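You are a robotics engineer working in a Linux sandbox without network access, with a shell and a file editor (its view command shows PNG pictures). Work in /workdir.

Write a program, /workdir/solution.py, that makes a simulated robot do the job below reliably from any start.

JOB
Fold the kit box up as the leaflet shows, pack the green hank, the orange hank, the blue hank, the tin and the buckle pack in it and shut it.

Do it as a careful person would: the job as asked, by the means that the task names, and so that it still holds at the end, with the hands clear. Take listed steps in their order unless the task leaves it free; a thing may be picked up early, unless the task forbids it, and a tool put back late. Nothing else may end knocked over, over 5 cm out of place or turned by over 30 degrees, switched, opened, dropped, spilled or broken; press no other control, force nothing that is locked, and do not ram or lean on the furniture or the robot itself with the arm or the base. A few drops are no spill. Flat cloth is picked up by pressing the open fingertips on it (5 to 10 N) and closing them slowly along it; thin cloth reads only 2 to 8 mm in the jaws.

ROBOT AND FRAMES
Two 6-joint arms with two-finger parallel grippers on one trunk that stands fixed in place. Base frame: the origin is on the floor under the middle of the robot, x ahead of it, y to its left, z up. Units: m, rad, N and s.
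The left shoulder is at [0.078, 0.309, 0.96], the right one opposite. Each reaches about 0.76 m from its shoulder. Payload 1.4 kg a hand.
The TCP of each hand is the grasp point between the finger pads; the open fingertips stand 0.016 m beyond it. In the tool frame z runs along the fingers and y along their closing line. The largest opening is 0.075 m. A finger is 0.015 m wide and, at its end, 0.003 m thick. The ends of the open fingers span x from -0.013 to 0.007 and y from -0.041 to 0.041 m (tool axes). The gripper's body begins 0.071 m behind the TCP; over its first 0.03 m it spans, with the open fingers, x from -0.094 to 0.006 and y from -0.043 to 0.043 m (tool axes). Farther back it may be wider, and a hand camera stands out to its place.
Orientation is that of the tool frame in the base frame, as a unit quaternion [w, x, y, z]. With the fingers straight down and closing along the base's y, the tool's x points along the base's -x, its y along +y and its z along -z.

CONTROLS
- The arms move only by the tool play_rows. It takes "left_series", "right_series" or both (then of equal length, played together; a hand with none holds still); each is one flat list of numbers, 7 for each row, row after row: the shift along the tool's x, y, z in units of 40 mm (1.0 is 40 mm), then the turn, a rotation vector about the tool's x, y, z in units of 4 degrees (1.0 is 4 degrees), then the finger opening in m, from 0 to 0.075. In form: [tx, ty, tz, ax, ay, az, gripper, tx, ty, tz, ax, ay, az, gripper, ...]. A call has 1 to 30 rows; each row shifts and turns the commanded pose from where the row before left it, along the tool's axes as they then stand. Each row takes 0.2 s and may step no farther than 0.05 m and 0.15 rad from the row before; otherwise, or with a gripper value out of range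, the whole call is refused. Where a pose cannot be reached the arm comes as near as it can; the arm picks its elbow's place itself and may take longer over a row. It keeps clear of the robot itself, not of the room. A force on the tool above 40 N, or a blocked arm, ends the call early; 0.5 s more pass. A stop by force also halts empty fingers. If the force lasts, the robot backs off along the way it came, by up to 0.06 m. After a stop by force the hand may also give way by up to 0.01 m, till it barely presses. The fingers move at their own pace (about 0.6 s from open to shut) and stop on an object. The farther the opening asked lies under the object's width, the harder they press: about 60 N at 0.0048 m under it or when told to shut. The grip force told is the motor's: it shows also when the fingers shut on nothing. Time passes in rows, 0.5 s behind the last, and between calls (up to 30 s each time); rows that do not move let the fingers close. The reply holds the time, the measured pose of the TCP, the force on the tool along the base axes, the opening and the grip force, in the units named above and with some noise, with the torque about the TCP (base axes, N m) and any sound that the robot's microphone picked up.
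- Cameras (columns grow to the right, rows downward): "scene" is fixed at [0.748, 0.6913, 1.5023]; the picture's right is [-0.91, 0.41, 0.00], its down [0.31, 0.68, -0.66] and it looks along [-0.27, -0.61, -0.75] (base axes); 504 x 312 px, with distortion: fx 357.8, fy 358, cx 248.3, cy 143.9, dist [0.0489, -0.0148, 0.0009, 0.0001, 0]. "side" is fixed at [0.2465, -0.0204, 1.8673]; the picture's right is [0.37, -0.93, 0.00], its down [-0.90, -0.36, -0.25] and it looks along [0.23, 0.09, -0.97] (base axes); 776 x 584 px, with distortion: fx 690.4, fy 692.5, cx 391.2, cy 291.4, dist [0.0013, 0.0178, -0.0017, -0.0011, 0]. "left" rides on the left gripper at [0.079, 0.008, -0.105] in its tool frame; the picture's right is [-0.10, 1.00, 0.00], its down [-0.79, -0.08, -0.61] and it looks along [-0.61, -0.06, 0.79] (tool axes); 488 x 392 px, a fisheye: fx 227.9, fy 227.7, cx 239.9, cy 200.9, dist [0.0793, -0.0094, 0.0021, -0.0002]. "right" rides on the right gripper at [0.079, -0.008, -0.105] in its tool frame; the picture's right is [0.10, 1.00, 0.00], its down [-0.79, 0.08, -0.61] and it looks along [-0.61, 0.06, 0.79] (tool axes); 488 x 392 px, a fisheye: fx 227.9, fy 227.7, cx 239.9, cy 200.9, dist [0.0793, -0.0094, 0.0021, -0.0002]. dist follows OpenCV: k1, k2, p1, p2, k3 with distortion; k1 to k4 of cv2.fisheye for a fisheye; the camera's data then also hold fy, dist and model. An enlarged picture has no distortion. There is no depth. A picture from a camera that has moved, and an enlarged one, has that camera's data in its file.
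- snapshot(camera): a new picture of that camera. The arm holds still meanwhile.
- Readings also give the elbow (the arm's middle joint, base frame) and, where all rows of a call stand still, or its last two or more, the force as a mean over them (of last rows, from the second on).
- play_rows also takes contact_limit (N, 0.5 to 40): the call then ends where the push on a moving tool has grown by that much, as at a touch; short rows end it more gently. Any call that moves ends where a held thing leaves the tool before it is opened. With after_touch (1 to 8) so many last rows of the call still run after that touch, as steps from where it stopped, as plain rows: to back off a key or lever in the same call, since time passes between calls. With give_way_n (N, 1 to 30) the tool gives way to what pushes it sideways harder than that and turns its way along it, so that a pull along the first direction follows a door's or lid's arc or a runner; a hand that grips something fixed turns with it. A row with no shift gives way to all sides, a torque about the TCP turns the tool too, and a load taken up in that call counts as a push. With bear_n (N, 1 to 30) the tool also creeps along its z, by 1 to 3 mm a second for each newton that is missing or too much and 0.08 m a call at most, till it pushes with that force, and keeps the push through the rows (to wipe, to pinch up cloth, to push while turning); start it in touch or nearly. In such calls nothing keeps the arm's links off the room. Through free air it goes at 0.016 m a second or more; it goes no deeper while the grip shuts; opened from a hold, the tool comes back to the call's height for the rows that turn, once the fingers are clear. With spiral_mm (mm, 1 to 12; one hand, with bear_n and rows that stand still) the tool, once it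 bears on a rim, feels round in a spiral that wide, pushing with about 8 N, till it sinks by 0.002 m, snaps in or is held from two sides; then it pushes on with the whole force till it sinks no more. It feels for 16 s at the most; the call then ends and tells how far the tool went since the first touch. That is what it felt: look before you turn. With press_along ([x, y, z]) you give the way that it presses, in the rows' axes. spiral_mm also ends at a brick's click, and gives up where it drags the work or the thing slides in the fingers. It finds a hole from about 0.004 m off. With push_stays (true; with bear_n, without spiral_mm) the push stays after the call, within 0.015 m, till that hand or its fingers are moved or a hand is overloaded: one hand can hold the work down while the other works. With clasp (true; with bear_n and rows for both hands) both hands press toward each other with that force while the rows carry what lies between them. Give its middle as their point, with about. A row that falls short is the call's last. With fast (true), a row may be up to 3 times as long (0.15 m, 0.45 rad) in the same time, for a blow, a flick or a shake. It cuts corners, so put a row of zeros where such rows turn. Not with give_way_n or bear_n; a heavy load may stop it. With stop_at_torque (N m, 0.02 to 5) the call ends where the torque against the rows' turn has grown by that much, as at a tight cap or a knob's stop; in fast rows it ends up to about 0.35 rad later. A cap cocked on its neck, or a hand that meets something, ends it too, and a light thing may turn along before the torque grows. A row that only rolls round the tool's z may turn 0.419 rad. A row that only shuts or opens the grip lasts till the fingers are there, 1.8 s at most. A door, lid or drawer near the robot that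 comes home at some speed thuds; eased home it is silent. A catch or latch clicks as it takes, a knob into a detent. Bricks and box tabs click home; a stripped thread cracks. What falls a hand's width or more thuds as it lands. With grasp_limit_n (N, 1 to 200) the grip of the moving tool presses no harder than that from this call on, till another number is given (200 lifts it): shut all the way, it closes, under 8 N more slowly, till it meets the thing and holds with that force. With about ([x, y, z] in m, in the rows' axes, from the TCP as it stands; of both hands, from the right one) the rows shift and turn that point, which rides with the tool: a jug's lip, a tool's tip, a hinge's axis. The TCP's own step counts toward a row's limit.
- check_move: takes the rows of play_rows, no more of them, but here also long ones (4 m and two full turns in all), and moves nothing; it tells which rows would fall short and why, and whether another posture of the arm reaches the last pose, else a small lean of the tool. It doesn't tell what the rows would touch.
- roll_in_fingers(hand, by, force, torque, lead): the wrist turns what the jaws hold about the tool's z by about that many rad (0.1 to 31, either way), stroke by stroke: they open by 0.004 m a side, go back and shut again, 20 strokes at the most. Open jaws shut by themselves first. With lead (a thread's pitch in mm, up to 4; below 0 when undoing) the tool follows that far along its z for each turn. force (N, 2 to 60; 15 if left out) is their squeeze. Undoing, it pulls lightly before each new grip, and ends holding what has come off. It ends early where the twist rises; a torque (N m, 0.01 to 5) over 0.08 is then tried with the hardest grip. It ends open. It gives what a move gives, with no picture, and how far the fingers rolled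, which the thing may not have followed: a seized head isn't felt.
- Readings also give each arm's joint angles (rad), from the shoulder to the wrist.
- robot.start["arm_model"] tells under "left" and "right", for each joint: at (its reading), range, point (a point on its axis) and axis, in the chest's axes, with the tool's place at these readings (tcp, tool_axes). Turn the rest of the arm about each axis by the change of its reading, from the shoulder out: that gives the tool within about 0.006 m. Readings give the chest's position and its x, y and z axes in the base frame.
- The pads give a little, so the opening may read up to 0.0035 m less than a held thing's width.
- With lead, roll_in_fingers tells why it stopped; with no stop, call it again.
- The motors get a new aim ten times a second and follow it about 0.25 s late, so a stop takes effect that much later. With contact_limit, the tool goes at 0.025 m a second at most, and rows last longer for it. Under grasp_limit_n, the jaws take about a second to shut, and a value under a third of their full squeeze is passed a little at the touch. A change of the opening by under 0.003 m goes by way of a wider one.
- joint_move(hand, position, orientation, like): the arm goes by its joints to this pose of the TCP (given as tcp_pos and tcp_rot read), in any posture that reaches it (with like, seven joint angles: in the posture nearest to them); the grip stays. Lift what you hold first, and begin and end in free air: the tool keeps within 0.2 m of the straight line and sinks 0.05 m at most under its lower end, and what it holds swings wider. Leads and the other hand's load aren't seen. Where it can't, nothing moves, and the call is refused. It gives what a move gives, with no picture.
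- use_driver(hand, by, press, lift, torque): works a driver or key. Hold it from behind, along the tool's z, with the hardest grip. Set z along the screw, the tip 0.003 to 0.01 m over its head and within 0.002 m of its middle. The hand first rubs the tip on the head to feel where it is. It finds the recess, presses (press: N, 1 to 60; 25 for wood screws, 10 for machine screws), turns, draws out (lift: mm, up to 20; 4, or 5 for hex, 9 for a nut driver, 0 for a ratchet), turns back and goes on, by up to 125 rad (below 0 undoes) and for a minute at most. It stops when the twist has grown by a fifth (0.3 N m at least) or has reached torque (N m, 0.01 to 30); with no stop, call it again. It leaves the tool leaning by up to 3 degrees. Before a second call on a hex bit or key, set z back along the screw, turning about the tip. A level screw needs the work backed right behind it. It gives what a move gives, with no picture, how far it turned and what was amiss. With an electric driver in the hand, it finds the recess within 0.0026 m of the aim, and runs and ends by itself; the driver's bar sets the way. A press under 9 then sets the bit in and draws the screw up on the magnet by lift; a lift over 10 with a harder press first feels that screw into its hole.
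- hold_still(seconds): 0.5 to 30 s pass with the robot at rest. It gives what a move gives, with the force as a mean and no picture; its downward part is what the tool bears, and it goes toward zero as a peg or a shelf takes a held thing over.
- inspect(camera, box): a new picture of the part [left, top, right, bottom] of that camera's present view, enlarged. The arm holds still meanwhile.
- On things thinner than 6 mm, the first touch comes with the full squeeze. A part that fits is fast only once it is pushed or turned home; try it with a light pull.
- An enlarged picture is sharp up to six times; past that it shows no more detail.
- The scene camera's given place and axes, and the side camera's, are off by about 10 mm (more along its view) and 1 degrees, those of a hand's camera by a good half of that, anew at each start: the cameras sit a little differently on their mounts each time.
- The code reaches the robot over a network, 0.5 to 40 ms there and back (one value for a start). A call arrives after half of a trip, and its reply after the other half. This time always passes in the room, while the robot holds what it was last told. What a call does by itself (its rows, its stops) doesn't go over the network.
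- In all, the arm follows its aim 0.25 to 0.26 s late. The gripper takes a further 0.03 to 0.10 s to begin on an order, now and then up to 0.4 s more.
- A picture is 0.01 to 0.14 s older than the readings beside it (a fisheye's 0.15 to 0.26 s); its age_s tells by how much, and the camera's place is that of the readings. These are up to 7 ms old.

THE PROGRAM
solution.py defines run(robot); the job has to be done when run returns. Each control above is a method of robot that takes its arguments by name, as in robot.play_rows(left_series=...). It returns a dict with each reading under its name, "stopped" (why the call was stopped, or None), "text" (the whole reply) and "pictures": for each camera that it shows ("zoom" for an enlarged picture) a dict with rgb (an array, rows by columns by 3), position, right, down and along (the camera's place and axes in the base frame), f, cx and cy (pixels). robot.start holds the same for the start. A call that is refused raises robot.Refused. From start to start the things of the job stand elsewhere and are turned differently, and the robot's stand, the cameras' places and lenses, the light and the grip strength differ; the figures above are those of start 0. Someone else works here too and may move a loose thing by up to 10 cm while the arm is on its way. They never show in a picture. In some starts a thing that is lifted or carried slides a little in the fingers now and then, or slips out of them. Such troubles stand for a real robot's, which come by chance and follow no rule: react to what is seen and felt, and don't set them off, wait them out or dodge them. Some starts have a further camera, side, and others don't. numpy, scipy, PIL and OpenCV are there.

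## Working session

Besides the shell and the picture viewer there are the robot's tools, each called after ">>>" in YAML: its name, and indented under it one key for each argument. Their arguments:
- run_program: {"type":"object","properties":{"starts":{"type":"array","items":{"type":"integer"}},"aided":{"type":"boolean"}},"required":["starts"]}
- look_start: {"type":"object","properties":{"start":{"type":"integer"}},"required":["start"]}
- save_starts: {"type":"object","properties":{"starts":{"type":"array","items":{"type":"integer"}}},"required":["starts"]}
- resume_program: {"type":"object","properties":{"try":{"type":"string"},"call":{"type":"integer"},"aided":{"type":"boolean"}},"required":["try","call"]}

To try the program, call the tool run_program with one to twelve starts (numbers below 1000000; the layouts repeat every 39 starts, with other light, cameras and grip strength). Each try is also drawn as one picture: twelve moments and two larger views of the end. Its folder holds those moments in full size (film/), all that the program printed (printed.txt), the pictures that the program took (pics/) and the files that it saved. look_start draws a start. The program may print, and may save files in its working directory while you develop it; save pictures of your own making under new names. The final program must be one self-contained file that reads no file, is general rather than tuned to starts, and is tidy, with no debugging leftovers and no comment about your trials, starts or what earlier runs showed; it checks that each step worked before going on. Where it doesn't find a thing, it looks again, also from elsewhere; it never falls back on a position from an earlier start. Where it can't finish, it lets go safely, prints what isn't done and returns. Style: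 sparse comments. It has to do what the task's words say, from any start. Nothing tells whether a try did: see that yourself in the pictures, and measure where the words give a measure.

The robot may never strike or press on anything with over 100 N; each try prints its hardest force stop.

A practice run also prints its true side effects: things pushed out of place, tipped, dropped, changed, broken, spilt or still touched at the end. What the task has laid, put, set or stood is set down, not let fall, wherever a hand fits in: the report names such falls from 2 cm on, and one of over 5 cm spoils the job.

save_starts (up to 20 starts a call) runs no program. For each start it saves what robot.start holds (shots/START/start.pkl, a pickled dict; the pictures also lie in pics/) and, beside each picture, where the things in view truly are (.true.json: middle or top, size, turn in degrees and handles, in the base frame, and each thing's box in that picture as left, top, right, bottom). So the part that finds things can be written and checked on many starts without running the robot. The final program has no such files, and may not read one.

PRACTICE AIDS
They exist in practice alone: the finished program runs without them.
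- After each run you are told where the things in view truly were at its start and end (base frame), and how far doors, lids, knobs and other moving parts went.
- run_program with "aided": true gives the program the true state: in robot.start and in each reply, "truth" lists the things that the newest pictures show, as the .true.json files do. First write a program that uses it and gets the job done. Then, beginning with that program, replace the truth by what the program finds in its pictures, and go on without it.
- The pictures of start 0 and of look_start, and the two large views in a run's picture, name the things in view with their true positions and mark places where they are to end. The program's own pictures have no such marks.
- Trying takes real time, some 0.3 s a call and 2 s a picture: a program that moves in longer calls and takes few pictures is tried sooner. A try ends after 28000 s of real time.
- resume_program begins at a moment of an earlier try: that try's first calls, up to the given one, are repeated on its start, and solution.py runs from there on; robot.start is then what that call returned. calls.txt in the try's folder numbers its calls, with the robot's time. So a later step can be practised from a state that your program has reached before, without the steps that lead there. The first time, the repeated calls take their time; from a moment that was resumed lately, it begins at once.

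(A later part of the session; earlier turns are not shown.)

>>> run_program:
  starts: [180,193,189,159,160,161,163,165]
  aided: true

```text
start 180: the program ran to its end; ended at 818 s after 566 calls; force stops 1, the hardest at 40 N; side effects: none; picture: runs/103_start180/film.png
truly, at the start (base frame, m): kit box middle [0.303, -0.057, 0.741], turned -21.0 degrees; green hank middle [0.255, -0.397, 0.75], turned -1.0 degrees; kit box inside top [0.304, -0.055, 0.743], turned -21.0 degrees; orange hank middle [0.346, -0.339, 0.75], turned 85.0 degrees; blue hank middle [0.271, 0.328, 0.75], turned -105.0 degrees; tin middle [0.427, -0.459, 0.749], turned -76.0 degrees; buckle pack middle [0.53, 0.322, 0.749], turned 40.0 degrees; cord end fuser plug middle [0.23, 0.553, 0.83], turned 180.0 degrees; kit box wall top middle [0.253, -0.185, 0.741], turned to -0.0 degrees (shut 90.0, open 0.0); kit box front wall middle [0.264, -0.158, 0.741], turned to -0.0 degrees (shut 90.0, open 0.0); kit box inner wall middle [0.242, -0.213, 0.741], turned to -0.0 degrees (shut 90.0, open 0.0); kit box right front ear middle [0.383, -0.204, 0.741], turned to -0.0 degrees (shut 90.0, open 0.0); cord end fuser cord middle [0.229, 0.641, 0.76]; kit box lid flap middle [0.417, 0.231, 0.741], turned to 0.0 degrees (shut 90.0, open 0.0); kit box left front ear middle [0.145, -0.11, 0.741], turned to -0.0 degrees (shut 90.0, open 0.0); kit box right side middle [0.423, -0.104, 0.741], turned to 0.0 degrees (shut 90.0, open 0.0)
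truly, at the end (base frame, m): kit box middle [0.389, -0.054, 0.741], turned 1.0 degrees; green hank middle [0.384, -0.043, 0.757], turned 96.0 degrees; kit box inside top [0.389, -0.052, 0.743], turned 1.0 degrees; orange hank middle [0.328, -0.053, 0.753], turned 93.0 degrees; blue hank middle [0.416, -0.045, 0.753], turned 95.0 degrees; tin middle [0.449, -0.068, 0.762], turned 16.0 degrees; buckle pack middle [0.447, -0.019, 0.752], turned -84.0 degrees; kit box wall top middle [0.391, -0.133, 0.795], turned to 83.6 degrees (shut 90.0, open 0.0); kit box left front ear middle [0.319, -0.134, 0.768], turned to 89.6 degrees (shut 90.0, open 0.0); kit box front wall middle [0.391, -0.136, 0.768], turned to 89.5 degrees (shut 90.0, open 0.0); kit box inner wall middle [0.391, -0.129, 0.769], turned to 95.6 degrees (shut 90.0, open 0.0); kit box lid flap middle [0.391, -0.124, 0.766], turned to 85.2 degrees (shut 90.0, open 0.0); cord end fuser plug middle [0.23, 0.553, 0.83], turned 180.0 degrees; kit box lid middle [0.389, -0.047, 0.791], turned to 94.6 degrees (shut 90.0, open 0.0); kit box left side middle [0.287, -0.057, 0.768], turned to 90.1 degrees (shut 90.0, open 0.0); kit box left lid wing middle [0.292, -0.052, 0.771], turned to 91.5 degrees (shut 90.0, open 0.0)
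truly, parts that move: kit box wall top turns from 90 (shut) to 0 (open) degrees: -0 at the start, -0.2 to 87.6 on the way, 83.6 at the end; kit box front wall turns from 90 (shut) to 0 (open) degrees: -0 at the start, -3.1 to 91.2 on the way, 89.5 at the end; kit box inner wall turns from 90 (shut) to 0 (open) degrees: -0 at the start, -0 to 122.9 on the way, 95.6 at the end; kit box right front ear turns from 90 (shut) to 0 (open) degrees: -0 at the start, -23.1 to 172 on the way, 89.6 at the end; kit box lid flap turns from 90 (shut) to 0 (open) degrees: 0 at the start, 0 to 114 on the way, 85.2 at the end; kit box left front ear turns from 90 (shut) to 0 (open) degrees: -0 at the start, -30.9 to 172 on the way, 89.6 at the end; kit box right side turns from 90 (shut) to 0 (open) degrees: 0 at the start, 0 to 146.3 on the way, 88.9 at the end; kit box left lid wing turns from 90 (shut) to 0 (open) degrees: 0 at the start, 0 to 172 on the way, 91.5 at the end

start 193: the program ran to its end; ended at 602 s after 427 calls; force stops 1, the hardest at 40 N; side effects: none; picture: runs/103_start193/film.png
truly, at the start (base frame, m): kit box middle [0.303, 0.04, 0.741], turned -12.0 degrees; green hank middle [0.458, -0.256, 0.75], turned -77.0 degrees; kit box inside top [0.304, 0.042, 0.743], turned -12.0 degrees; orange hank middle [0.222, -0.251, 0.75], turned -154.0 degrees; blue hank middle [0.337, 0.492, 0.75], turned 89.0 degrees; tin middle [0.348, -0.305, 0.749], turned -19.0 degrees; buckle pack middle [0.496, 0.39, 0.749], turned -66.0 degrees; kit box front wall middle [0.281, -0.066, 0.741], turned to -0.0 degrees (shut 90.0, open 0.0); kit box wall top middle [0.275, -0.095, 0.741], turned to -0.0 degrees (shut 90.0, open 0.0); kit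 box inner wall middle [0.269, -0.124, 0.741], turned to -0.0 degrees (shut 90.0, open 0.0); kit box right front ear middle [0.406, -0.092, 0.741], turned to -0.0 degrees (shut 90.0, open 0.0); kit box right side middle [0.429, 0.013, 0.741], turned to 0.0 degrees (shut 90.0, open 0.0); kit box back wall middle [0.326, 0.146, 0.741], turned to -0.0 degrees (shut 90.0, open 0.0); kit box left front ear middle [0.156, -0.039, 0.741], turned to -0.0 degrees (shut 90.0, open 0.0); kit box left back ear middle [0.201, 0.172, 0.741], turned to 0.0 degrees (shut 90.0, open 0.0); kit box lid middle [0.347, 0.247, 0.741], turned to 0.0 degrees (shut 90.0, open 0.0)
truly, at the end (base frame, m): kit box middle [0.39, -0.016, 0.742], turned 6.0 degrees; green hank middle [0.458, -0.256, 0.75], turned -77.0 degrees; kit box inside top [0.39, -0.015, 0.743], turned 6.0 degrees; orange hank middle [0.222, -0.251, 0.75], turned -154.0 degrees; blue hank middle [0.337, 0.492, 0.75], turned 89.0 degrees; tin middle [0.348, -0.305, 0.749], turned -19.0 degrees; buckle pack middle [0.496, 0.39, 0.749], turned -66.0 degrees; kit box lid flap middle [0.36, 0.292, 0.742], turned to 0.3 degrees (shut 90.0, open 0.0); kit box lid middle [0.37, 0.194, 0.741], turned to 0.0 degrees (shut 90.0, open 0.0); kit box left lid wing middle [0.253, 0.186, 0.748], turned to 19.0 degrees (shut 90.0, open 0.0); kit box wall top middle [0.398, -0.094, 0.795], turned to 87.6 degrees (shut 90.0, open 0.0); kit box right lid wing middle [0.486, 0.209, 0.742], turned to 0.5 degrees (shut 90.0, open 0.0); kit box front wall middle [0.398, -0.098, 0.768], turned to 89.5 degrees (shut 90.0, open 0.0); kit box inner wall middle [0.398, -0.091, 0.769], turned to 91.6 degrees (shut 90.0, open 0.0); kit box back wall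 middle [0.38, 0.092, 0.742], turned to -0.0 degrees (shut 90.0, open 0.0); kit box left back ear middle [0.311, 0.052, 0.768], turned to 94.0 degrees (shut 90.0, open 0.0)
truly, parts that move: kit box front wall turns from 90 (shut) to 0 (open) degrees: -0 at the start, -1.9 to 90.6 on the way, 89.5 at the end; kit box wall top turns from 90 (shut) to 0 (open) degrees: -0 at the start, -0 to 88.3 on the way, 87.6 at the end; kit box inner wall turns from 90 (shut) to 0 (open) degrees: -0 at the start, -0 to 122.9 on the way, 91.6 at the end; kit box right front ear turns from 90 (shut) to 0 (open) degrees: -0 at the start, -72.9 to 172 on the way, 89.6 at the end; kit box right side turns from 90 (shut) to 0 (open) degrees: 0 at the start, 0 to 159.3 on the way, 90.3 at the end; kit box back wall turns from 90 (shut) to 0 (open) degrees: -0 at the start, -2 to 0.2 on the way, -0 at the end; kit box left front ear turns from 90 (shut) to 0 (open) degrees: -0 at the start, -38.9 to 172 on the way, 89.6 at the end; kit box left back ear turns from 90 (shut) to 0 (open) degrees: 0 at the start, -38.9 to 172 on the way, 94 at the end

start 189: the program ran to its end; ended at 725 s after 478 calls; force stops 0; side effects: none; picture: runs/103_start189/film.png
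truly, at the start (base frame, m): kit box middle [0.486, -0.071, 0.741], turned -19.0 degrees; green hank middle [0.555, -0.312, 0.75], turned 46.0 degrees; kit box inside top [0.486, -0.069, 0.743], turned -19.0 degrees; orange hank middle [0.483, -0.417, 0.75], turned 59.0 degrees; blue hank middle [0.676, 0.377, 0.75], turned 72.0 degrees; tin middle [0.689, -0.279, 0.749], turned -105.0 degrees; buckle pack middle [0.491, 0.388, 0.749], turned -76.0 degrees; kit box left front ear middle [0.33, -0.131, 0.741], turned to -0.0 degrees (shut 90.0, open 0.0); cord end fuser plug middle [0.38, 0.603, 0.83], turned 180.0 degrees; kit box inner wall middle [0.432, -0.229, 0.741], turned to -0.0 degrees (shut 90.0, open 0.0); kit box wall top middle [0.441, -0.201, 0.741], turned to -0.0 degrees (shut 90.0, open 0.0); kit box front wall middle [0.451, -0.173, 0.741], turned to -0.0 degrees (shut 90.0, open 0.0); charging pad plug middle [0.1, 0.603, 0.83], turned 180.0 degrees; kit box left side middle [0.365, -0.029, 0.741], turned to 0.0 degrees (shut 90.0, open 0.0); kit box right front ear middle [0.572, -0.214, 0.741], turned to -0.0 degrees (shut 90.0, open 0.0); cord end fuser cord middle [0.379, 0.691, 0.76]
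truly, at the end (base frame, m): kit box middle [0.417, -0.072, 0.741], turned 2.0 degrees; green hank middle [0.352, -0.071, 0.753], turned 92.0 degrees; kit box inside top [0.417, -0.07, 0.743], turned 2.0 degrees; orange hank middle [0.387, -0.066, 0.753], turned 93.0 degrees; blue hank middle [0.424, -0.06, 0.753], turned -96.0 degrees; tin middle [0.47, -0.095, 0.752], turned -16.0 degrees; buckle pack middle [0.469, -0.037, 0.752], turned -178.0 degrees; kit box wall top middle [0.419, -0.15, 0.795], turned to 84.9 degrees (shut 90.0, open 0.0); kit box left front ear middle [0.347, -0.152, 0.768], turned to 89.6 degrees (shut 90.0, open 0.0); kit box front wall middle [0.419, -0.154, 0.768], turned to 89.5 degrees (shut 90.0, open 0.0); kit box inner wall middle [0.419, -0.146, 0.769], turned to 94.3 degrees (shut 90.0, open 0.0); kit box lid flap middle [0.419, -0.142, 0.766], turned to 85.2 degrees (shut 90.0, open 0.0); kit box left side middle [0.316, -0.075, 0.768], turned to 90.6 degrees (shut 90.0, open 0.0); kit box left lid wing middle [0.32, -0.07, 0.771], turned to 90.8 degrees (shut 90.0, open 0.0); kit box lid middle [0.416, -0.065, 0.791], turned to 94.6 degrees (shut 90.0, open 0.0); cord end fuser plug middle [0.38, 0.603, 0.83], turned 180.0 degrees
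truly, parts that move: kit box left front ear turns from 90 (shut) to 0 (open) degrees: -0 at the start, -74.1 to 172 on the way, 89.6 at the end; kit box inner wall turns from 90 (shut) to 0 (open) degrees: -0 at the start, -0 to 123.8 on the way, 94.3 at the end; kit box wall top turns from 90 (shut) to 0 (open) degrees: -0 at the start, -0.2 to 86.4 on the way, 84.9 at the end; kit box front wall turns from 90 (shut) to 0 (open) degrees: -0 at the start, -3.2 to 90.8 on the way, 89.5 at the end; kit box left side turns from 90 (shut) to 0 (open) degrees: 0 at the start, 0 to 159.6 on the way, 90.6 at the end; kit box right front ear turns from 90 (shut) to 0 (open) degrees: -0 at the start, -37.5 to 172.1 on the way, 89.6 at the end; kit box left lid wing turns from 90 (shut) to 0 (open) degrees: 0 at the start, 0 to 172 on the way, 90.8 at the end; kit box left back ear turns from 90 (shut) to 0 (open) degrees: 0 at the start, -74.1 to 172 on the way, 89.5 at the end

start 159: the program ran to its end; ended at 799 s after 556 calls; force stops 2, the hardest at 40 N; side effects: none; picture: runs/103_start159/film.png
truly, at the start (base frame, m): kit box middle [0.449, -0.044, 0.741], turned 2.0 degrees; green hank middle [0.389, -0.373, 0.75], turned -62.0 degrees; kit box inside top [0.449, -0.043, 0.743], turned 2.0 degrees; orange hank middle [0.493, -0.458, 0.75], turned 155.0 degrees; blue hank middle [0.475, 0.364, 0.75], turned -125.0 degrees; tin middle [0.596, -0.356, 0.749], turned 77.0 degrees; buckle pack middle [0.634, 0.275, 0.749], turned -3.0 degrees; cord end fuser plug middle [0.38, 0.553, 0.83], turned 180.0 degrees; kit box left front ear middle [0.324, -0.156, 0.741], turned to -0.0 degrees (shut 90.0, open 0.0); charging pad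 plug middle [0.1, 0.553, 0.83], turned 180.0 degrees; kit box left side middle [0.321, -0.048, 0.741], turned to 0.0 degrees (shut 90.0, open 0.0); kit box wall top middle [0.453, -0.182, 0.741], turned to -0.0 degrees (shut 90.0, open 0.0); kit box front wall middle [0.452, -0.152, 0.741], turned to -0.0 degrees (shut 90.0, open 0.0); kit box inner wall middle [0.454, -0.212, 0.741], turned to -0.0 degrees (shut 90.0, open 0.0); kit box lid flap middle [0.44, 0.265, 0.741], turned to 0.0 degrees (shut 90.0, open 0.0); cord end fuser cord middle [0.379, 0.641, 0.76]
truly, at the end (base frame, m): kit box middle [0.417, -0.083, 0.741], turned 0.0 degrees; green hank middle [0.348, -0.081, 0.753], turned 88.0 degrees; kit box inside top [0.417, -0.082, 0.743], turned 0.0 degrees; orange hank middle [0.388, -0.079, 0.753], turned -88.0 degrees; blue hank middle [0.425, -0.079, 0.753], turned 82.0 degrees; tin middle [0.471, -0.112, 0.752], turned 167.0 degrees; buckle pack middle [0.472, -0.05, 0.752], turned 0.0 degrees; kit box wall top middle [0.417, -0.162, 0.795], turned to 79.2 degrees (shut 90.0, open 0.0); kit box left front ear middle [0.345, -0.162, 0.768], turned to 89.6 degrees (shut 90.0, open 0.0); kit box front wall middle [0.417, -0.165, 0.768], turned to 89.6 degrees (shut 90.0, open 0.0); kit box inner wall middle [0.417, -0.158, 0.77], turned to 99.9 degrees (shut 90.0, open 0.0); kit box lid flap middle [0.417, -0.153, 0.766], turned to 85.2 degrees (shut 90.0, open 0.0); cord end fuser plug middle [0.38, 0.553, 0.83], turned 180.0 degrees; kit box lid middle [0.417, -0.076, 0.791], turned to 94.6 degrees (shut 90.0, open 0.0); kit box left side middle [0.315, -0.083, 0.768], turned to 89.7 degrees (shut 90.0, open 0.0); kit box left lid wing middle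 [0.32, -0.079, 0.771], turned to 90.8 degrees (shut 90.0, open 0.0)
truly, parts that move: kit box left front ear turns from 90 (shut) to 0 (open) degrees: -0 at the start, -59.4 to 172 on the way, 89.6 at the end; kit box left side turns from 90 (shut) to 0 (open) degrees: 0 at the start, 0 to 155.2 on the way, 89.7 at the end; kit box wall top turns from 90 (shut) to 0 (open) degrees: -0 at the start, -0 to 87.9 on the way, 79.2 at the end; kit box front wall turns from 90 (shut) to 0 (open) degrees: -0 at the start, -2.6 to 90.6 on the way, 89.6 at the end; kit box inner wall turns from 90 (shut) to 0 (open) degrees: -0 at the start, -0 to 122.9 on the way, 99.9 at the end; kit box lid flap turns from 90 (shut) to 0 (open) degrees: 0 at the start, 0 to 115.4 on the way, 85.2 at the end; kit box left lid wing turns from 90 (shut) to 0 (open) degrees: 0 at the start, 0 to 172 on the way, 90.8 at the end; kit box lid turns from 90 (shut) to 0 (open) degrees: 0 at the start, -6.8 to 94.7 on the way, 94.6 at the end

start 160: the program ran to its end; ended at 885 s after 582 calls; force stops 1, the hardest at 40 N; side effects: none; picture: runs/103_start160/film.png
truly, at the start (base frame, m): kit box middle [0.457, 0.024, 0.741], turned 27.0 degrees; green hank middle [0.484, -0.23, 0.75], turned -146.0 degrees; kit box inside top [0.456, 0.026, 0.743], turned 27.0 degrees; orange hank middle [0.434, -0.341, 0.75], turned -73.0 degrees; blue hank middle [0.586, 0.444, 0.75], turned 99.0 degrees; tin middle [0.521, -0.387, 0.749], turned -58.0 degrees; buckle pack middle [0.694, 0.391, 0.749], turned 149.0 degrees; cord end fuser plug middle [0.38, 0.653, 0.83], turned 180.0 degrees; kit box left front ear middle [0.392, -0.13, 0.741], turned to -0.0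 degrees (shut 90.0, open 0.0); kit box left side middle [0.343, -0.034, 0.741], turned to 0.0 degrees (shut 90.0, open 0.0); kit box wall top middle [0.52, -0.099, 0.741], turned to -0.0 degrees (shut 90.0, open 0.0); kit box inner wall middle [0.533, -0.125, 0.741], turned to -0.0 degrees (shut 90.0, open 0.0); kit box front wall middle [0.506, -0.072, 0.741], turned to -0.0 degrees (shut 90.0, open 0.0); cord end fuser cord middle [0.379, 0.741, 0.76]; kit box lid flap middle [0.315, 0.3, 0.741], turned to 0.0 degrees (shut 90.0, open 0.0); kit box left back ear middle [0.294, 0.061, 0.741], turned to 0.0 degrees (shut 90.0, open 0.0)
truly, at the end (base frame, m): kit box middle [0.411, 0.026, 0.741], turned -9.0 degrees; green hank middle [0.339, 0.039, 0.753], turned -103.0 degrees; kit box inside top [0.411, 0.028, 0.743], turned -9.0 degrees; orange hank middle [0.382, 0.029, 0.753], turned 84.0 degrees; blue hank middle [0.42, 0.034, 0.753], turned -98.0 degrees; tin middle [0.471, -0.001, 0.752], turned 79.0 degrees; buckle pack middle [0.715, 0.414, 0.749], turned 141.0 degrees; kit box left lid wing middle [0.346, 0.241, 0.801], turned to 90.5 degrees (shut 90.0, open 0.0); kit box lid flap middle [0.455, 0.306, 0.825], turned to 58.2 degrees (shut 90.0, open 0.0); kit box lid middle [0.442, 0.229, 0.781], turned to -1.6 degrees (shut 90.0, open 0.0); kit box left back ear middle [0.351, 0.112, 0.768], turned to 95.0 degrees (shut 90.0, open 0.0); kit box right lid wing middle [0.534, 0.212, 0.801], turned to 100.9 degrees (shut 90.0, open 0.0); kit box back wall middle [0.427, 0.132, 0.75], turned to 18.7 degrees (shut 90.0, open 0.0); kit box wall top middle [0.399, -0.051, 0.795], turned to 86.7 degrees (shut 90.0, open 0.0); kit box front wall middle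 [0.398, -0.055, 0.768], turned to 89.5 degrees (shut 90.0, open 0.0); kit box inner wall middle [0.399, -0.048, 0.769], turned to 92.5 degrees (shut 90.0, open 0.0)
truly, parts that move: kit box left front ear turns from 90 (shut) to 0 (open) degrees: -0 at the start, -42.6 to 172 on the way, 89.6 at the end; kit box left side turns from 90 (shut) to 0 (open) degrees: 0 at the start, 0 to 150.6 on the way, 89.9 at the end; kit box wall top turns from 90 (shut) to 0 (open) degrees: -0 at the start, -0 to 88.6 on the way, 86.7 at the end; kit box inner wall turns from 90 (shut) to 0 (open) degrees: -0 at the start, -0 to 123.9 on the way, 92.5 at the end; kit box front wall turns from 90 (shut) to 0 (open) degrees: -0 at the start, -3.2 to 90.7 on the way, 89.5 at the end; kit box lid flap turns from 90 (shut) to 0 (open) degrees: 0 at the start, 0 to 102.6 on the way, 58.2 at the end; kit box left back ear turns from 90 (shut) to 0 (open) degrees: 0 at the start, -42.5 to 172 on the way, 95 at the end; kit box lid turns from 90 (shut) to 0 (open) degrees: -0 at the start, -7.7 to 1.8 on the way, -1.6 at the end

start 161: the program ran to its end; ended at 780 s after 524 calls; force stops 3, the hardest at 40 N; side effects: none; picture: runs/103_start161/film.png
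truly, at the start (base frame, m): kit box middle [0.456, -0.006, 0.741], turned 32.0 degrees; green hank middle [0.445, -0.262, 0.75], turned 174.0 degrees; kit box inside top [0.455, -0.005, 0.743], turned 32.0 degrees; orange hank middle [0.683, -0.222, 0.75], turned -101.0 degrees; blue hank middle [0.503, 0.492, 0.75], turned 86.0 degrees; tin middle [0.555, -0.308, 0.749], turned -31.0 degrees; buckle pack middle [0.393, 0.402, 0.749], turned 126.0 degrees; kit box left side middle [0.348, -0.075, 0.741], turned to 0.0 degrees (shut 90.0, open 0.0); kit box lid middle [0.343, 0.172, 0.741], turned to 0.0 degrees (shut 90.0, open 0.0); kit box left back ear middle [0.291, 0.016, 0.741], turned to 0.0 degrees (shut 90.0, open 0.0); kit box left lid wing middle [0.242, 0.112, 0.741], turned to 0.0 degrees (shut 90.0, open 0.0); kit box back wall middle [0.398, 0.085, 0.741], turned to -0.0 degrees (shut 90.0, open 0.0); kit box lid flap middle [0.29, 0.255, 0.741], turned to 0.0 degrees (shut 90.0, open 0.0); kit box left front ear middle [0.406, -0.166, 0.741], turned to -0.0 degrees (shut 90.0, open 0.0); kit box right lid wing middle [0.441, 0.238, 0.741], turned to 0.0 degrees (shut 90.0, open 0.0); kit box right back ear middle [0.507, 0.153, 0.741], turned to 0.0 degrees (shut 90.0, open 0.0)
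truly, at the end (base frame, m): kit box middle [0.402, -0.049, 0.741], turned -1.0 degrees; green hank middle [0.342, -0.04, 0.757], turned -92.0 degrees; kit box inside top [0.402, -0.047, 0.743], turned -1.0 degrees; orange hank middle [0.372, -0.046, 0.753], turned -85.0 degrees; blue hank middle [0.404, -0.044, 0.753], turned -92.0 degrees; tin middle [0.456, -0.076, 0.752], turned 60.0 degrees; buckle pack middle [0.455, -0.018, 0.752], turned 90.0 degrees; kit box lid flap middle [0.405, 0.204, 0.858], turned to 57.6 degrees (shut 90.0, open 0.0); kit box left lid wing middle [0.304, 0.138, 0.807], turned to 81.2 degrees (shut 90.0, open 0.0); kit box lid middle [0.404, 0.146, 0.789], turned to 37.9 degrees (shut 90.0, open 0.0); kit box wall top middle [0.401, -0.127, 0.795], turned to 86.8 degrees (shut 90.0, open 0.0); kit box right lid wing middle [0.497, 0.135, 0.806], turned to 100.8 degrees (shut 90.0, open 0.0); kit box front wall middle [0.401, -0.131, 0.768], turned to 89.5 degrees (shut 90.0, open 0.0); kit box inner wall middle [0.401, -0.124, 0.769], turned to 92.4 degrees (shut 90.0, open 0.0); kit box left back ear middle [0.32, 0.053, 0.768], turned to 40.5 degrees (shut 90.0, open 0.0); kit box left side middle [0.3, -0.048, 0.768], turned to 89.1 degrees (shut 90.0, open 0.0)
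truly, parts that move: kit box left side turns from 90 (shut) to 0 (open) degrees: 0 at the start, 0 to 158.2 on the way, 89.1 at the end; kit box lid turns from 90 (shut) to 0 (open) degrees: 0 at the start, -0.2 to 41.7 on the way, 37.9 at the end; kit box left back ear turns from 90 (shut) to 0 (open) degrees: 0 at the start, -69.1 to 172 on the way, 40.5 at the end; kit box left lid wing turns from 90 (shut) to 0 (open) degrees: 0 at the start, 0 to 172 on the way, 81.2 at the end; kit box back wall turns from 90 (shut) to 0 (open) degrees: -0 at the start, -1.6 to 0.2 on the way, 0 at the end; kit box lid flap turns from 90 (shut) to 0 (open) degrees: 0 at the start, 0 to 101.2 on the way, 57.6 at the end; kit box left front ear turns from 90 (shut) to 0 (open) degrees: -0 at the start, -69.1 to 172 on the way, 89.6 at the end; kit box right lid wing turns from 90 (shut) to 0 (open) degrees: 0 at the start, 0 to 172 on the way, 100.8 at the end

start 163: the program ran to its end; ended at 770 s after 502 calls; force stops 0; side effects: none; picture: runs/103_start163/film.png
truly, at the start (base frame, m): kit box middle [0.377, 0.021, 0.741], turned 31.0 degrees; green hank middle [0.282, -0.215, 0.75], turned 153.0 degrees; kit box inside top [0.376, 0.022, 0.743], turned 31.0 degrees; orange hank middle [0.366, -0.306, 0.75], turned 142.0 degrees; blue hank middle [0.316, 0.486, 0.75], turned -99.0 degrees; tin middle [0.502, -0.319, 0.749], turned -153.0 degrees; buckle pack middle [0.547, 0.383, 0.749], turned 81.0 degrees; cord end fuser plug middle [0.28, 0.653, 0.83], turned 180.0 degrees; kit box left front ear middle [0.323, -0.138, 0.741], turned to -0.0 degrees (shut 90.0, open 0.0); kit box left side middle [0.268, -0.046, 0.741], turned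 to 0.0 degrees (shut 90.0, open 0.0); kit box front wall middle [0.433, -0.072, 0.741], turned to -0.0 degrees (shut 90.0, open 0.0); kit box wall top middle [0.449, -0.097, 0.741], turned to -0.0 degrees (shut 90.0, open 0.0); kit box inner wall middle [0.464, -0.123, 0.741], turned to -0.0 degrees (shut 90.0, open 0.0); cord end fuser cord middle [0.279, 0.741, 0.76]; kit box left back ear middle [0.212, 0.046, 0.741], turned to 0.0 degrees (shut 90.0, open 0.0); kit box back wall middle [0.321, 0.113, 0.741], turned to -0.0 degrees (shut 90.0, open 0.0)
truly, at the end (base frame, m): kit box middle [0.43, -0.02, 0.741], turned 3.0 degrees; green hank middle [0.359, -0.024, 0.753], turned -86.0 degrees; kit box inside top [0.43, -0.018, 0.743], turned 3.0 degrees; orange hank middle [0.393, -0.02, 0.753], turned -79.0 degrees; blue hank middle [0.428, -0.013, 0.753], turned 100.0 degrees; tin middle [0.485, -0.04, 0.752], turned -61.0 degrees; buckle pack middle [0.479, 0.019, 0.752], turned -93.0 degrees; kit box wall top middle [0.433, -0.098, 0.795], turned to 83.7 degrees (shut 90.0, open 0.0); kit box left front ear middle [0.361, -0.101, 0.768], turned to 89.6 degrees (shut 90.0, open 0.0); kit box front wall middle [0.433, -0.101, 0.768], turned to 89.5 degrees (shut 90.0, open 0.0); kit box inner wall middle [0.433, -0.094, 0.769], turned to 95.5 degrees (shut 90.0, open 0.0); kit box lid flap middle [0.433, -0.09, 0.766], turned to 85.2 degrees (shut 90.0, open 0.0); kit box left back ear middle [0.354, 0.055, 0.768], turned to 89.8 degrees (shut 90.0, open 0.0); kit box back wall middle [0.426, 0.063, 0.768], turned to 87.8 degrees (shut 90.0, open 0.0); kit box left side middle [0.328, -0.024, 0.768], turned to 89.7 degrees (shut 90.0, open 0.0); kit box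 left lid wing middle [0.333, -0.02, 0.771], turned to 90.5 degrees (shut 90.0, open 0.0)
truly, parts that move: kit box left front ear turns from 90 (shut) to 0 (open) degrees: -0 at the start, -76.6 to 172.1 on the way, 89.6 at the end; kit box left side turns from 90 (shut) to 0 (open) degrees: 0 at the start, 0 to 162 on the way, 89.7 at the end; kit box front wall turns from 90 (shut) to 0 (open) degrees: -0 at the start, -3.9 to 91.3 on the way, 89.5 at the end; kit box wall top turns from 90 (shut) to 0 (open) degrees: -0 at the start, -1 to 85.4 on the way, 83.7 at the end; kit box inner wall turns from 90 (shut) to 0 (open) degrees: -0 at the start, -0 to 123.4 on the way, 95.5 at the end; kit box left back ear turns from 90 (shut) to 0 (open) degrees: 0 at the start, -76.9 to 172 on the way, 89.8 at the end; kit box back wall turns from 90 (shut) to 0 (open) degrees: -0 at the start, -1.2 to 90.6 on the way, 87.8 at the end; kit box right lid wing turns from 90 (shut) to 0 (open) degrees: 0 at the start, 0 to 172 on the way, 100.5 at the end

start 165: the program ran to its end; ended at 1024 s after 991 calls; force stops 0; side effects: buckle pack on the floor; picture: runs/103_start165/film.png
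truly, at the start (base frame, m): kit box middle [0.47, -0.099, 0.741], turned -16.0 degrees; green hank middle [0.543, -0.424, 0.75], turned 61.0 degrees; kit box inside top [0.471, -0.098, 0.743], turned -16.0 degrees; orange hank middle [0.391, -0.457, 0.75], turned 7.0 degrees; blue hank middle [0.444, 0.323, 0.75], turned 86.0 degrees; tin middle [0.627, -0.296, 0.749], turned -49.0 degrees; buckle pack middle [0.378, 0.235, 0.749], turned 14.0 degrees; kit box left front ear middle [0.317, -0.167, 0.741], turned to -0.0 degrees (shut 90.0, open 0.0); kit box left back ear middle [0.378, 0.04, 0.741], turned to 0.0 degrees (shut 90.0, open 0.0); kit box left side middle [0.347, -0.063, 0.741], turned to 0.0 degrees (shut 90.0, open 0.0); kit box inner wall middle [0.423, -0.26, 0.741], turned to -0.0 degrees (shut 90.0, open 0.0); kit box wall top middle [0.432, -0.232, 0.741], turned to -0.0 degrees (shut 90.0, open 0.0); kit box front wall middle [0.44, -0.203, 0.741], turned to -0.0 degrees (shut 90.0, open 0.0); kit box left lid wing middle [0.418, 0.14, 0.741], turned to 0.0 degrees (shut 90.0, open 0.0); kit box back wall middle [0.501, 0.005, 0.741], turned to -0.0 degrees (shut 90.0, open 0.0); kit box right front ear middle [0.563, -0.239, 0.741], turned to -0.0 degrees (shut 90.0, open 0.0)
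truly, at the end (base frame, m): kit box middle [0.407, -0.056, 0.741], turned 3.0 degrees; green hank middle [0.332, -0.055, 0.753], turned 91.0 degrees; kit box inside top [0.407, -0.054, 0.743], turned 3.0 degrees; orange hank middle [0.374, -0.052, 0.753], turned 95.0 degrees; blue hank middle [0.409, -0.052, 0.753], turned -97.0 degrees; tin middle [0.463, -0.08, 0.752], turned 47.0 degrees; kit box lid flap middle [0.394, 0.228, 0.824], turned to 57.1 degrees (shut 90.0, open 0.0); kit box left lid wing middle [0.301, 0.142, 0.801], turned to 90.6 degrees (shut 90.0, open 0.0); kit box wall top middle [0.41, -0.135, 0.795], turned to 78.1 degrees (shut 90.0, open 0.0); kit box lid middle [0.397, 0.149, 0.781], turned to -2.2 degrees (shut 90.0, open 0.0); kit box left front ear middle [0.338, -0.138, 0.769], turned to 89.9 degrees (shut 90.0, open 0.0); kit box front wall middle [0.411, -0.138, 0.768], turned to 89.6 degrees (shut 90.0, open 0.0); cord end fuser plug middle [0.38, 0.553, 0.83], turned 180.0 degrees; kit box inner wall middle [0.41, -0.131, 0.77], turned to 100.9 degrees (shut 90.0, open 0.0); kit box right lid wing middle [0.49, 0.151, 0.801], turned to 101.0 degrees (shut 90.0, open 0.0); kit box left side middle [0.305, -0.061, 0.768], turned to 88.6 degrees (shut 90.0, open 0.0)
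truly, parts that move: kit box left front ear turns from 90 (shut) to 0 (open) degrees: -0 at the start, -28.9 to 172 on the way, 89.9 at the end; kit box left back ear turns from 90 (shut) to 0 (open) degrees: 0 at the start, -28.8 to 172 on the way, 87.2 at the end; kit box left side turns from 90 (shut) to 0 (open) degrees: 0 at the start, 0 to 147.2 on the way, 88.6 at the end; kit box inner wall turns from 90 (shut) to 0 (open) degrees: -0 at the start, -0 to 122.3 on the way, 100.9 at the end; kit box wall top turns from 90 (shut) to 0 (open) degrees: -0 at the start, -0 to 86.7 on the way, 78.1 at the end; kit box front wall turns from 90 (shut) to 0 (open) degrees: -0 at the start, -3.3 to 91 on the way, 89.6 at the end; kit box left lid wing turns from 90 (shut) to 0 (open) degrees: 0 at the start, 0 to 172 on the way, 90.6 at the end; kit box back wall turns from 90 (shut) to 0 (open) degrees: -0 at the start, -0.8 to 19.8 on the way, 18.8 at the end
```

```bash
cd /workdir; python3 dev/sm.py 103
```

```text
103_start159 bent[ssss]66#53 rs[Ssssso]156#111 ls[so]197#134 lfe[tw]226#155 rfe[tw]252#173 lbe[tw]290#197 rbe[tw]320#218 lifte[L]342#230 tray[R]372#248 lw[Ssso]430#285 <stop@450  row 12 (left hand):  40 N > <TROUBLE raise the right wing the robot is in its own way@462> <stop@462  row 5 (left hand):  40 N > rw[ssoo]506#348 flap[sso]551#375 <stop@568 WHY ['right hand out of reach, approached as far as the arm can: row 7> <TROUBLE raise the lid an arm fell short of its aim@568> <stop@568 WHY ['right hand out of reach, approached as far as the arm can: row 5> <stop@603 WHY ['left hand out of reach, approached as far as the arm can: row 6 > <stop@605 WHY ['left hand out of reach, approached as far as the arm can: row 5 > <TROUBLE raise the lid an arm fell short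 of its aim@605> <stop@605 WHY ['left hand out of reach, approached as far as the arm can: row 5 > raise[UwU]644#449 gh[p]670#466 oh[p]693#481 bh[p]714#495 tin[p]735#509 bp[p]756#523 packe[]757#527 <ALL DONE@796> D end 799 

103_start160 bent[ssssSs]93#71 rs[sso]146#104 ls[sso]195#135 lfe[tw]231#159 rfe[tw]263#180 lbe[tw]300#204 rbe[tw]326#222 lifte[oL]364#244 <TROUBLE close the front wall no way to reach the front wall with both hands@364> tray[SR]406#269 <stop@413  row 9 (left hand):  40 N > lw[sso]456#299 rw[ssso]517#334 flap[sso]561#361 raise[U]582#373 gh[p]607#390 oh[p]633#407 bh[p]659#425 tin[p]685#442 <TROUBLE pack the things no way to reach the buckle pack@700> <TROUBLE pack the things no way to reach the buckle pack@718> <TROUBLE pack the things no way to reach the buckle pack@729> <TROUBLE pack the things no way to reach the buckle pack@739> <TROUBLE pack the things no way to reach the buckle pack@751> <TROUBLE pack the things no way to reach the buckle pack@762> <TROUBLE pack the things no way to reach the buckle pack@773> <TROUBLE pack the things no way to reach the buckle pack@784> <TROUBLE pack the things no way to reach the buckle pack@795> <TROUBLE pack the things no way to reach the buckle pack@806> <TROUBLE pack the things no way to reach the buckle pack@819> <TROUBLE pack the things no way to reach the buckle pack@830> <TROUBLE pack the things no way to reach the buckle pack@841> <TROUBLE pack the things no way to reach the buckle pack@853> <TROUBLE pack the things no way to reach the buckle pack@863> <TROUBLE pack the things the box is not as expected@874> <TROUBLE pack the things no way to reach the buckle pack@874> <GAVE UP could not pack the things@874> ppSSSSSSSSSSSSSSSS end 884 

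103_start161 bent[ssssSs]94#71 rs[ssoooo]188#128 <stop@197  row 10 (right hand):  40 N > ls[ssSo]254#172 lfe[tw]285#195 rfe[tw]317#216 lbe[tw]349#237 rbe[tw]382#260 lifte[L]403#272 tray[R]433#290 lw[so]466#309 rw[ssso]526#344 flap[sso]571#371 <stop@589  row 5 (right hand):  40 N > <TROUBLE raise the lid the robot is in its own way@590> <stop@617  row 5 (right hand):  40 N > raise[UU]626#405 gh[p]647#419 oh[p]670#436 bh[p]694#452 tin[p]714#466 bp[p]736#481 packe[]738#485 <TROUBLE shut the lid the box is not as expected@760> <GAVE UP the box was not found again@760> D end 780 

103_start163 bent[ssssss]91#69 rs[Ssso]159#112 ls[Sssoo]243#166 lfe[tw]270#184 rfe[tw]304#205 lbe[tw]339#229 rbe[tw]369#250 lifte[L]392#262 tray[R]432#285 lw[sso]478#312 rw[ssso]536#347 flap[sso]581#374 raise[U]602#386 gh[p]628#403 oh[p]650#419 bh[p]674#435 tin[p]698#453 bp[p]723#469 packe[]726#473 <ALL DONE@766> D end 770 

103_start165 bent[ssssSs]95#72 rs[sso]144#103 ls[so]182#125 lfe[tw]213#146 rfe[tw]244#167 lbe[tw]280#191 rbe[tw]311#212 lifte[L]333#224 tray[R]363#243 <TROUBLE raise the left wing the box is not as expected@363> lw[Ssso]428#289 rw[ssso]487#324 flap[sso]531#351 raise[UU]569#375 gh[p]593#392 oh[p]616#409 <TROUBLE pack the things the buckle pack was not found@647> <TROUBLE pack the things the buckle pack was not found@647> bh[pppppp]717#526 tin[p]738#540 <TROUBLE pack the things the buckle pack was not found@738> <TROUBLE pack the things the buckle pack was not found@738> <TROUBLE pack the things the buckle pack was not found@738> <TROUBLE pack the things the buckle pack was not found@738> <TROUBLE pack the things the buckle pack was not found@738> <TROUBLE pack the things the buckle pack was not found@738> <TROUBLE pack the things the buckle pack was not found@738> <TROUBLE pack the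 things the buckle pack was not found@738> <TROUBLE pack the things the buckle pack was not found@738> <TROUBLE pack the things the buckle pack was not found@738> <TROUBLE pack the things the buckle pack was not found@738> <TROUBLE pack the things the buckle pack was not found@738> <TROUBLE pack the things the buckle pack was not found@738> <TROUBLE pack the things the buckle pack was not found@738> <GAVE UP could not pack the things@738>  end 1024 

103_start180 bent[sssssssSSSss]159#118 rs[sso]209#151 <stop@240  row 8 (right hand):  40 N > <stop@242 WHY ['right hand out of reach, approached as far as the arm can: row 1> <TROUBLE raise the left side an arm fell short of its aim@242> ls[sSso]281#201 lfe[tw]304#219 rfe[tw]333#240 lbe[tw]367#264 rbe[tw]397#285 lifte[L]419#297 tray[R]444#315 lw[Ssso]505#352 rw[ssSsso]587#402 flap[sso]630#429 raise[U]650#441 gh[p]674#459 oh[p]696#477 bh[p]718#492 tin[p]741#510 bp[p]761#524 packe[]763#528 <ALL DONE@815> SD end 818 

103_start189 bent[ssssSs]91#70 rs[sso]140#103 ls[ssoSo]224#154 lfe[tw]248#172 rfe[tww]296#202 lbe[tw]333#226 rbe[tw]363#247 lifte[L]385#259 tray[R]416#277 lw[so]450#296 <TROUBLE raise the right wing the robot is in its own way@476> rw[sso]500#327 flap[sso]544#354 raise[U]564#366 gh[p]588#382 oh[p]609#397 bh[p]635#414 tin[p]657#429 bp[p]681#446 packe[]682#450 <ALL DONE@721> D end 725 

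103_start193 bent[ssssSSs]107#79 <stop@126  row 12 (left hand):  40 N > rs[sso]165#116 <TROUBLE raise the left side no way to reach the left side@165> ls[SsSsso]250#171 lfe[tw]280#192 rfe[tw]310#213 lbe[tw]346#237 rbe[tw]376#258 lifte[L]397#270 tray[R]427#288 <stop@489 WHY ["left hand out of reach, approached as far as the arm can: row 13> <TROUBLE raise the left wing an arm fell short of its aim@489> <stop@521 WHY ["left hand out of reach, approached as far as the arm can: row 19> <TROUBLE raise the left wing an arm fell short of its aim@521> <TROUBLE raise the left wing the robot is in its own way@521> <stop@521 WHY ["left hand out of reach, approached as far as the arm can: row 14> <TROUBLE raise the left wing an arm fell short of its aim@521> <stop@521 WHY ["left hand out of reach, approached as far as the arm can: row 9 > <TROUBLE raise the left wing an arm fell short of its aim@521> <TROUBLE raise the left wing the robot is in its own way@521> <GAVE UP could not raise the left wing@521> ssss end 602 
```

```bash
cd /workdir; for s in 163 180 160; do python3 dev/cl.py 103_start$s/ 20 95 'look|spot|table' | cut -c1-150; done; python3 dev/sm.py 101 | cut -c1-100
```

```text
/workdir/runs/103_start163/
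24 gripped R tip -2 -161 -5 miss 2 2 6 F 0 -1 24 w 66.1 g 11 {} @379,0.018,31,0
30 after R tip -3 -163 84 miss 4 3 -1 F -0 0 -2 w 74.7 g 0 {I=6 T=4} @377,0.022,31,0
 stroke inner wall flip -1 lean 0 tilt 48 along 1 pin -1.0 shut 4.0
36 gripped R tip 20 -170 -5 miss 2 2 7 F 2 0 21 w 45.5 g 14 {I=2 T=1 F=-2} @378,0.019,31,0
43 after R tip 23 -178 82 miss -2 3 1 F 5 1 0 w 75.0 g 0 {I=14 T=4} @378,0.019,31,0
 stroke inner wall flip -1 lean 0 tilt 48 along 1 pin -1.0 shut 4.0
48 gripped R tip 20 -165 -3 miss 2 -1 7 F -3 1 23 w 36.0 g 0 {I=4 T=-1 F=-4} @379,0.019,31,1
55 after R tip 21 -174 79 miss 1 -2 3 F -1 1 -2 w 74.7 g 0 {I=12 T=4 F=-1} @38,0.018,31,0
 stroke inner wall flip -1 lean 20 tilt 48 along 0 pin -1.0 shut 4.0
60 gripped R tip -8 -165 -2 miss 8 -2 6 F 1 -1 23 w 47.2 g 9 {I=8} @38,0.017,31,0
67 after R tip -0 -177 80 miss -1 -0 3 F 0 -0 -2 w 75.0 g 0 {I=16} @38,0.017,31,0
 stroke inner wall flip -1 lean 0 tilt 48 along -1 pin -1.0 shut 4.0
73 gripped R tip -24 -166 -2 miss 2 0 6 F 4 -1 23 w 46.1 g 15 {I=10 F=-3} @38,0.017,31,0
79 after R tip -21 -177 83 miss -0 -1 -0 F -1 1 -3 w 75.0 g 0 {I=18 F=-1} @38,0.017,31,0
 stroke inner wall flip -1 lean 0 tilt 48 along 1 pin -1.0 shut 4.0
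85 gripped R tip 20 -163 -4 miss 2 -2 8 F 6 -2 22 w 48.3 g 15 {T=1} @38,0.017,31,0
91 after R tip 22 -180 79 miss -0 2 3 F -1 1 -2 w 74.9 g 0 {I=26 T=4} @38,0.017,31,0
91 KEEP bent L tip 120 289 215 miss 1 -2 -0 F 1 -1 1 w 74.9 g 0 R tip 22 -180 79 miss -0 2 3 F -1 1 -2 w 74.9 g 0 {} @38,0.017,31,0
keep KEEP bent t 91.2 call 69
slide right 1.4770264045707353 (0, 1, 0, 64) [0.41 0.  0. ]
/workdir/runs/103_start180/
23 gripped R tip 0 -161 1 miss -0 2 0 F 0 -2 26 w 65.5 g 12 {} @302,-0.059,-21,0
29 after R tip 1 -163 82 miss -0 1 1 F 3 1 -2 w 75.0 g 0 {I=7 T=5} @303,-0.057,-21,0
 stroke inner wall flip -1 lean -20 tilt 41 along 0 pin -1.0 shut 4.0
35 gripped R tip -1 -169 2 miss 1 2 1 F -0 -3 24 w 48.4 g 14 {T=1 F=-2} @303,-0.058,-21,0
41 after R tip 0 -178 82 miss -1 1 1 F 2 3 -1 w 75.1 g 0 {I=13 T=4} @303,-0.058,-21,0
 stroke inner wall flip -1 lean -20 tilt 41 along 0 pin -1.0 shut 4.0
47 gripped R tip -0 -168 3 miss 0 1 0 F -1 -3 25 w 46.9 g 15 {I=8} @303,-0.058,-21,0
53 after R tip -1 -179 82 miss 1 1 1 F 1 3 -1 w 74.4 g 0 {I=15} @303,-0.058,-21,0
 stroke inner wall flip -1 lean -20 tilt 41 along 0 pin -1.0 shut 4.0
59 gripped R tip -1 -168 3 miss 1 1 1 F 0 -2 26 w 47.1 g 9 {I=9} @303,-0.059,-22,0
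65 after R tip -1 -181 83 miss 2 3 0 F 1 -0 -1 w 75.1 g 0 {I=16} @303,-0.059,-21,0
 stroke inner wall flip -1 lean -20 tilt 41 along 0 pin -1.0 shut 4.0
71 gripped R tip -1 -168 3 miss 1 1 1 F -1 -3 24 w 47.0 g 14 {I=9} @303,-0.06,-22,0
77 after R tip 0 -180 82 miss -1 1 1 F 1 -1 -2 w 75.1 g 0 {I=17} @303,-0.06,-21,0
 stroke inner wall flip -1 lean -20 tilt 41 along 0 pin -1.0 shut 4.0
83 gripped R tip 1 -169 3 miss -1 2 1 F 1 -3 26 w 46.4 g 14 {I=10} @303,-0.06,-22,0
89 after R tip 2 -181 82 miss -2 3 1 F 2 -0 -2 w 74.7 g 0 {I=17} @303,-0.06,-22,0
 stroke inner wall flip -1 lean -20 tilt 41 along 0 pin -1.0 shut 4.0
94 gripped R tip -1 -168 3 miss 1 2 1 F -1 -3 25 w 47.2 g 14 {I=10} @303,-0.061,-22,1
/workdir/runs/103_start160/
23 gripped R tip -7 -161 -3 miss 7 2 4 F -3 -1 25 w 64.1 g 9 {} @459,0.021,27,0
30 after R tip 2 -161 82 miss -0 1 1 F -0 1 -3 w 75.1 g 0 {I=5 T=6} @456,0.025,27,0
 stroke inner wall flip -1 lean 20 tilt 48 along 0 pin -1.0 shut 4.0
35 gripped R tip -5 -167 -2 miss 5 0 4 F 4 -1 23 w 49.3 g 16 {T=2 F=-2} @458,0.021,27,0
42 after R tip -4 -173 78 miss 3 -1 4 F -0 1 -4 w 75.0 g 0 {I=16 T=5} @458,0.021,27,0
 stroke inner wall flip -1 lean 20 tilt 48 along 0 pin -1.0 shut 4.0
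47 gripped R tip -6 -165 -1 miss 6 -2 5 F 2 -2 25 w 47.3 g 10 {I=9} @459,0.021,27,0
54 after R tip -1 -178 79 miss 1 1 4 F 1 0 -2 w 74.9 g 0 {I=18} @459,0.021,27,0
 stroke inner wall flip -1 lean 20 tilt 48 along 0 pin -1.0 shut 4.0
60 gripped R tip -5 -165 -1 miss 5 -2 5 F -1 -1 25 w 46.5 g 15 {I=9} @459,0.02,27,0
66 after R tip -0 -179 82 miss -0 2 1 F 0 1 -2 w 75.1 g 0 {I=19} @459,0.02,27,0
slide right 1.664678404949362 (0, 1, -15, 64) [0.42 0.  0. ]
78 slid R tip -110 -128 37 miss -8 -1 -6 F 3 -4 6 w 2.5 g 34 {I=35 T=11} @414,0.029,3,0
80 placed R tip -27 -201 76 miss -0 -1 1 F 5 1 -2 w 74.8 g 0 {I=25 T=8} @414,0.029,3,0
 stroke inner wall flip -1 lean 20 tilt 48 along 0 pin -1.0 shut 4.0
86 gripped R tip -8 -167 1 miss 8 3 3 F -3 -3 25 w 46.5 g 10 {T=2} @414,0.029,3,0
87 eased R tip -8 -167 1 miss 8 3 3 F -2 -2 25 w 46.5 g 10 {} @414,0.029,3,0
93 after R tip 0 -180 83 miss 0 1 -0 F 1 0 -3 w 74.9 g 0 {I=33 T=5} @414,0.029,3,0
93 KEEP bent L tip -83 298 216 miss 2 -0 -1 F 2 -0 0 w 74.7 g 0 R tip 0 -180 83 miss 0 1 -0 F 1 0 -3 w 74.9 g 0 {} @414,0.029,3,0
keep KEEP bent t 93.3 call 71
 stroke right side flip -1 lean -20 tilt 34 along 1 pin 15.0 shut 11.3
101_start117 bent[sss]53#45 rs[Sssso]132#96 ls[sso]182#126 lfe[tw]209#144 rfe[tw]232#162 lbe[tw]268#

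101_start141 <GAVE UP could not bend the inner wall@127> sssssssss end 128 

101_start142 bent[sss]54#45 rs[SSssoo]145#103 ls[soo]204#141 lfe[tw]232#161 rfe[tw]256#179 lbe[tw]29

101_start149 bent[ssss]66#53 <stop@76  row 16 (right hand): the arm was blocked (hand on something o
```

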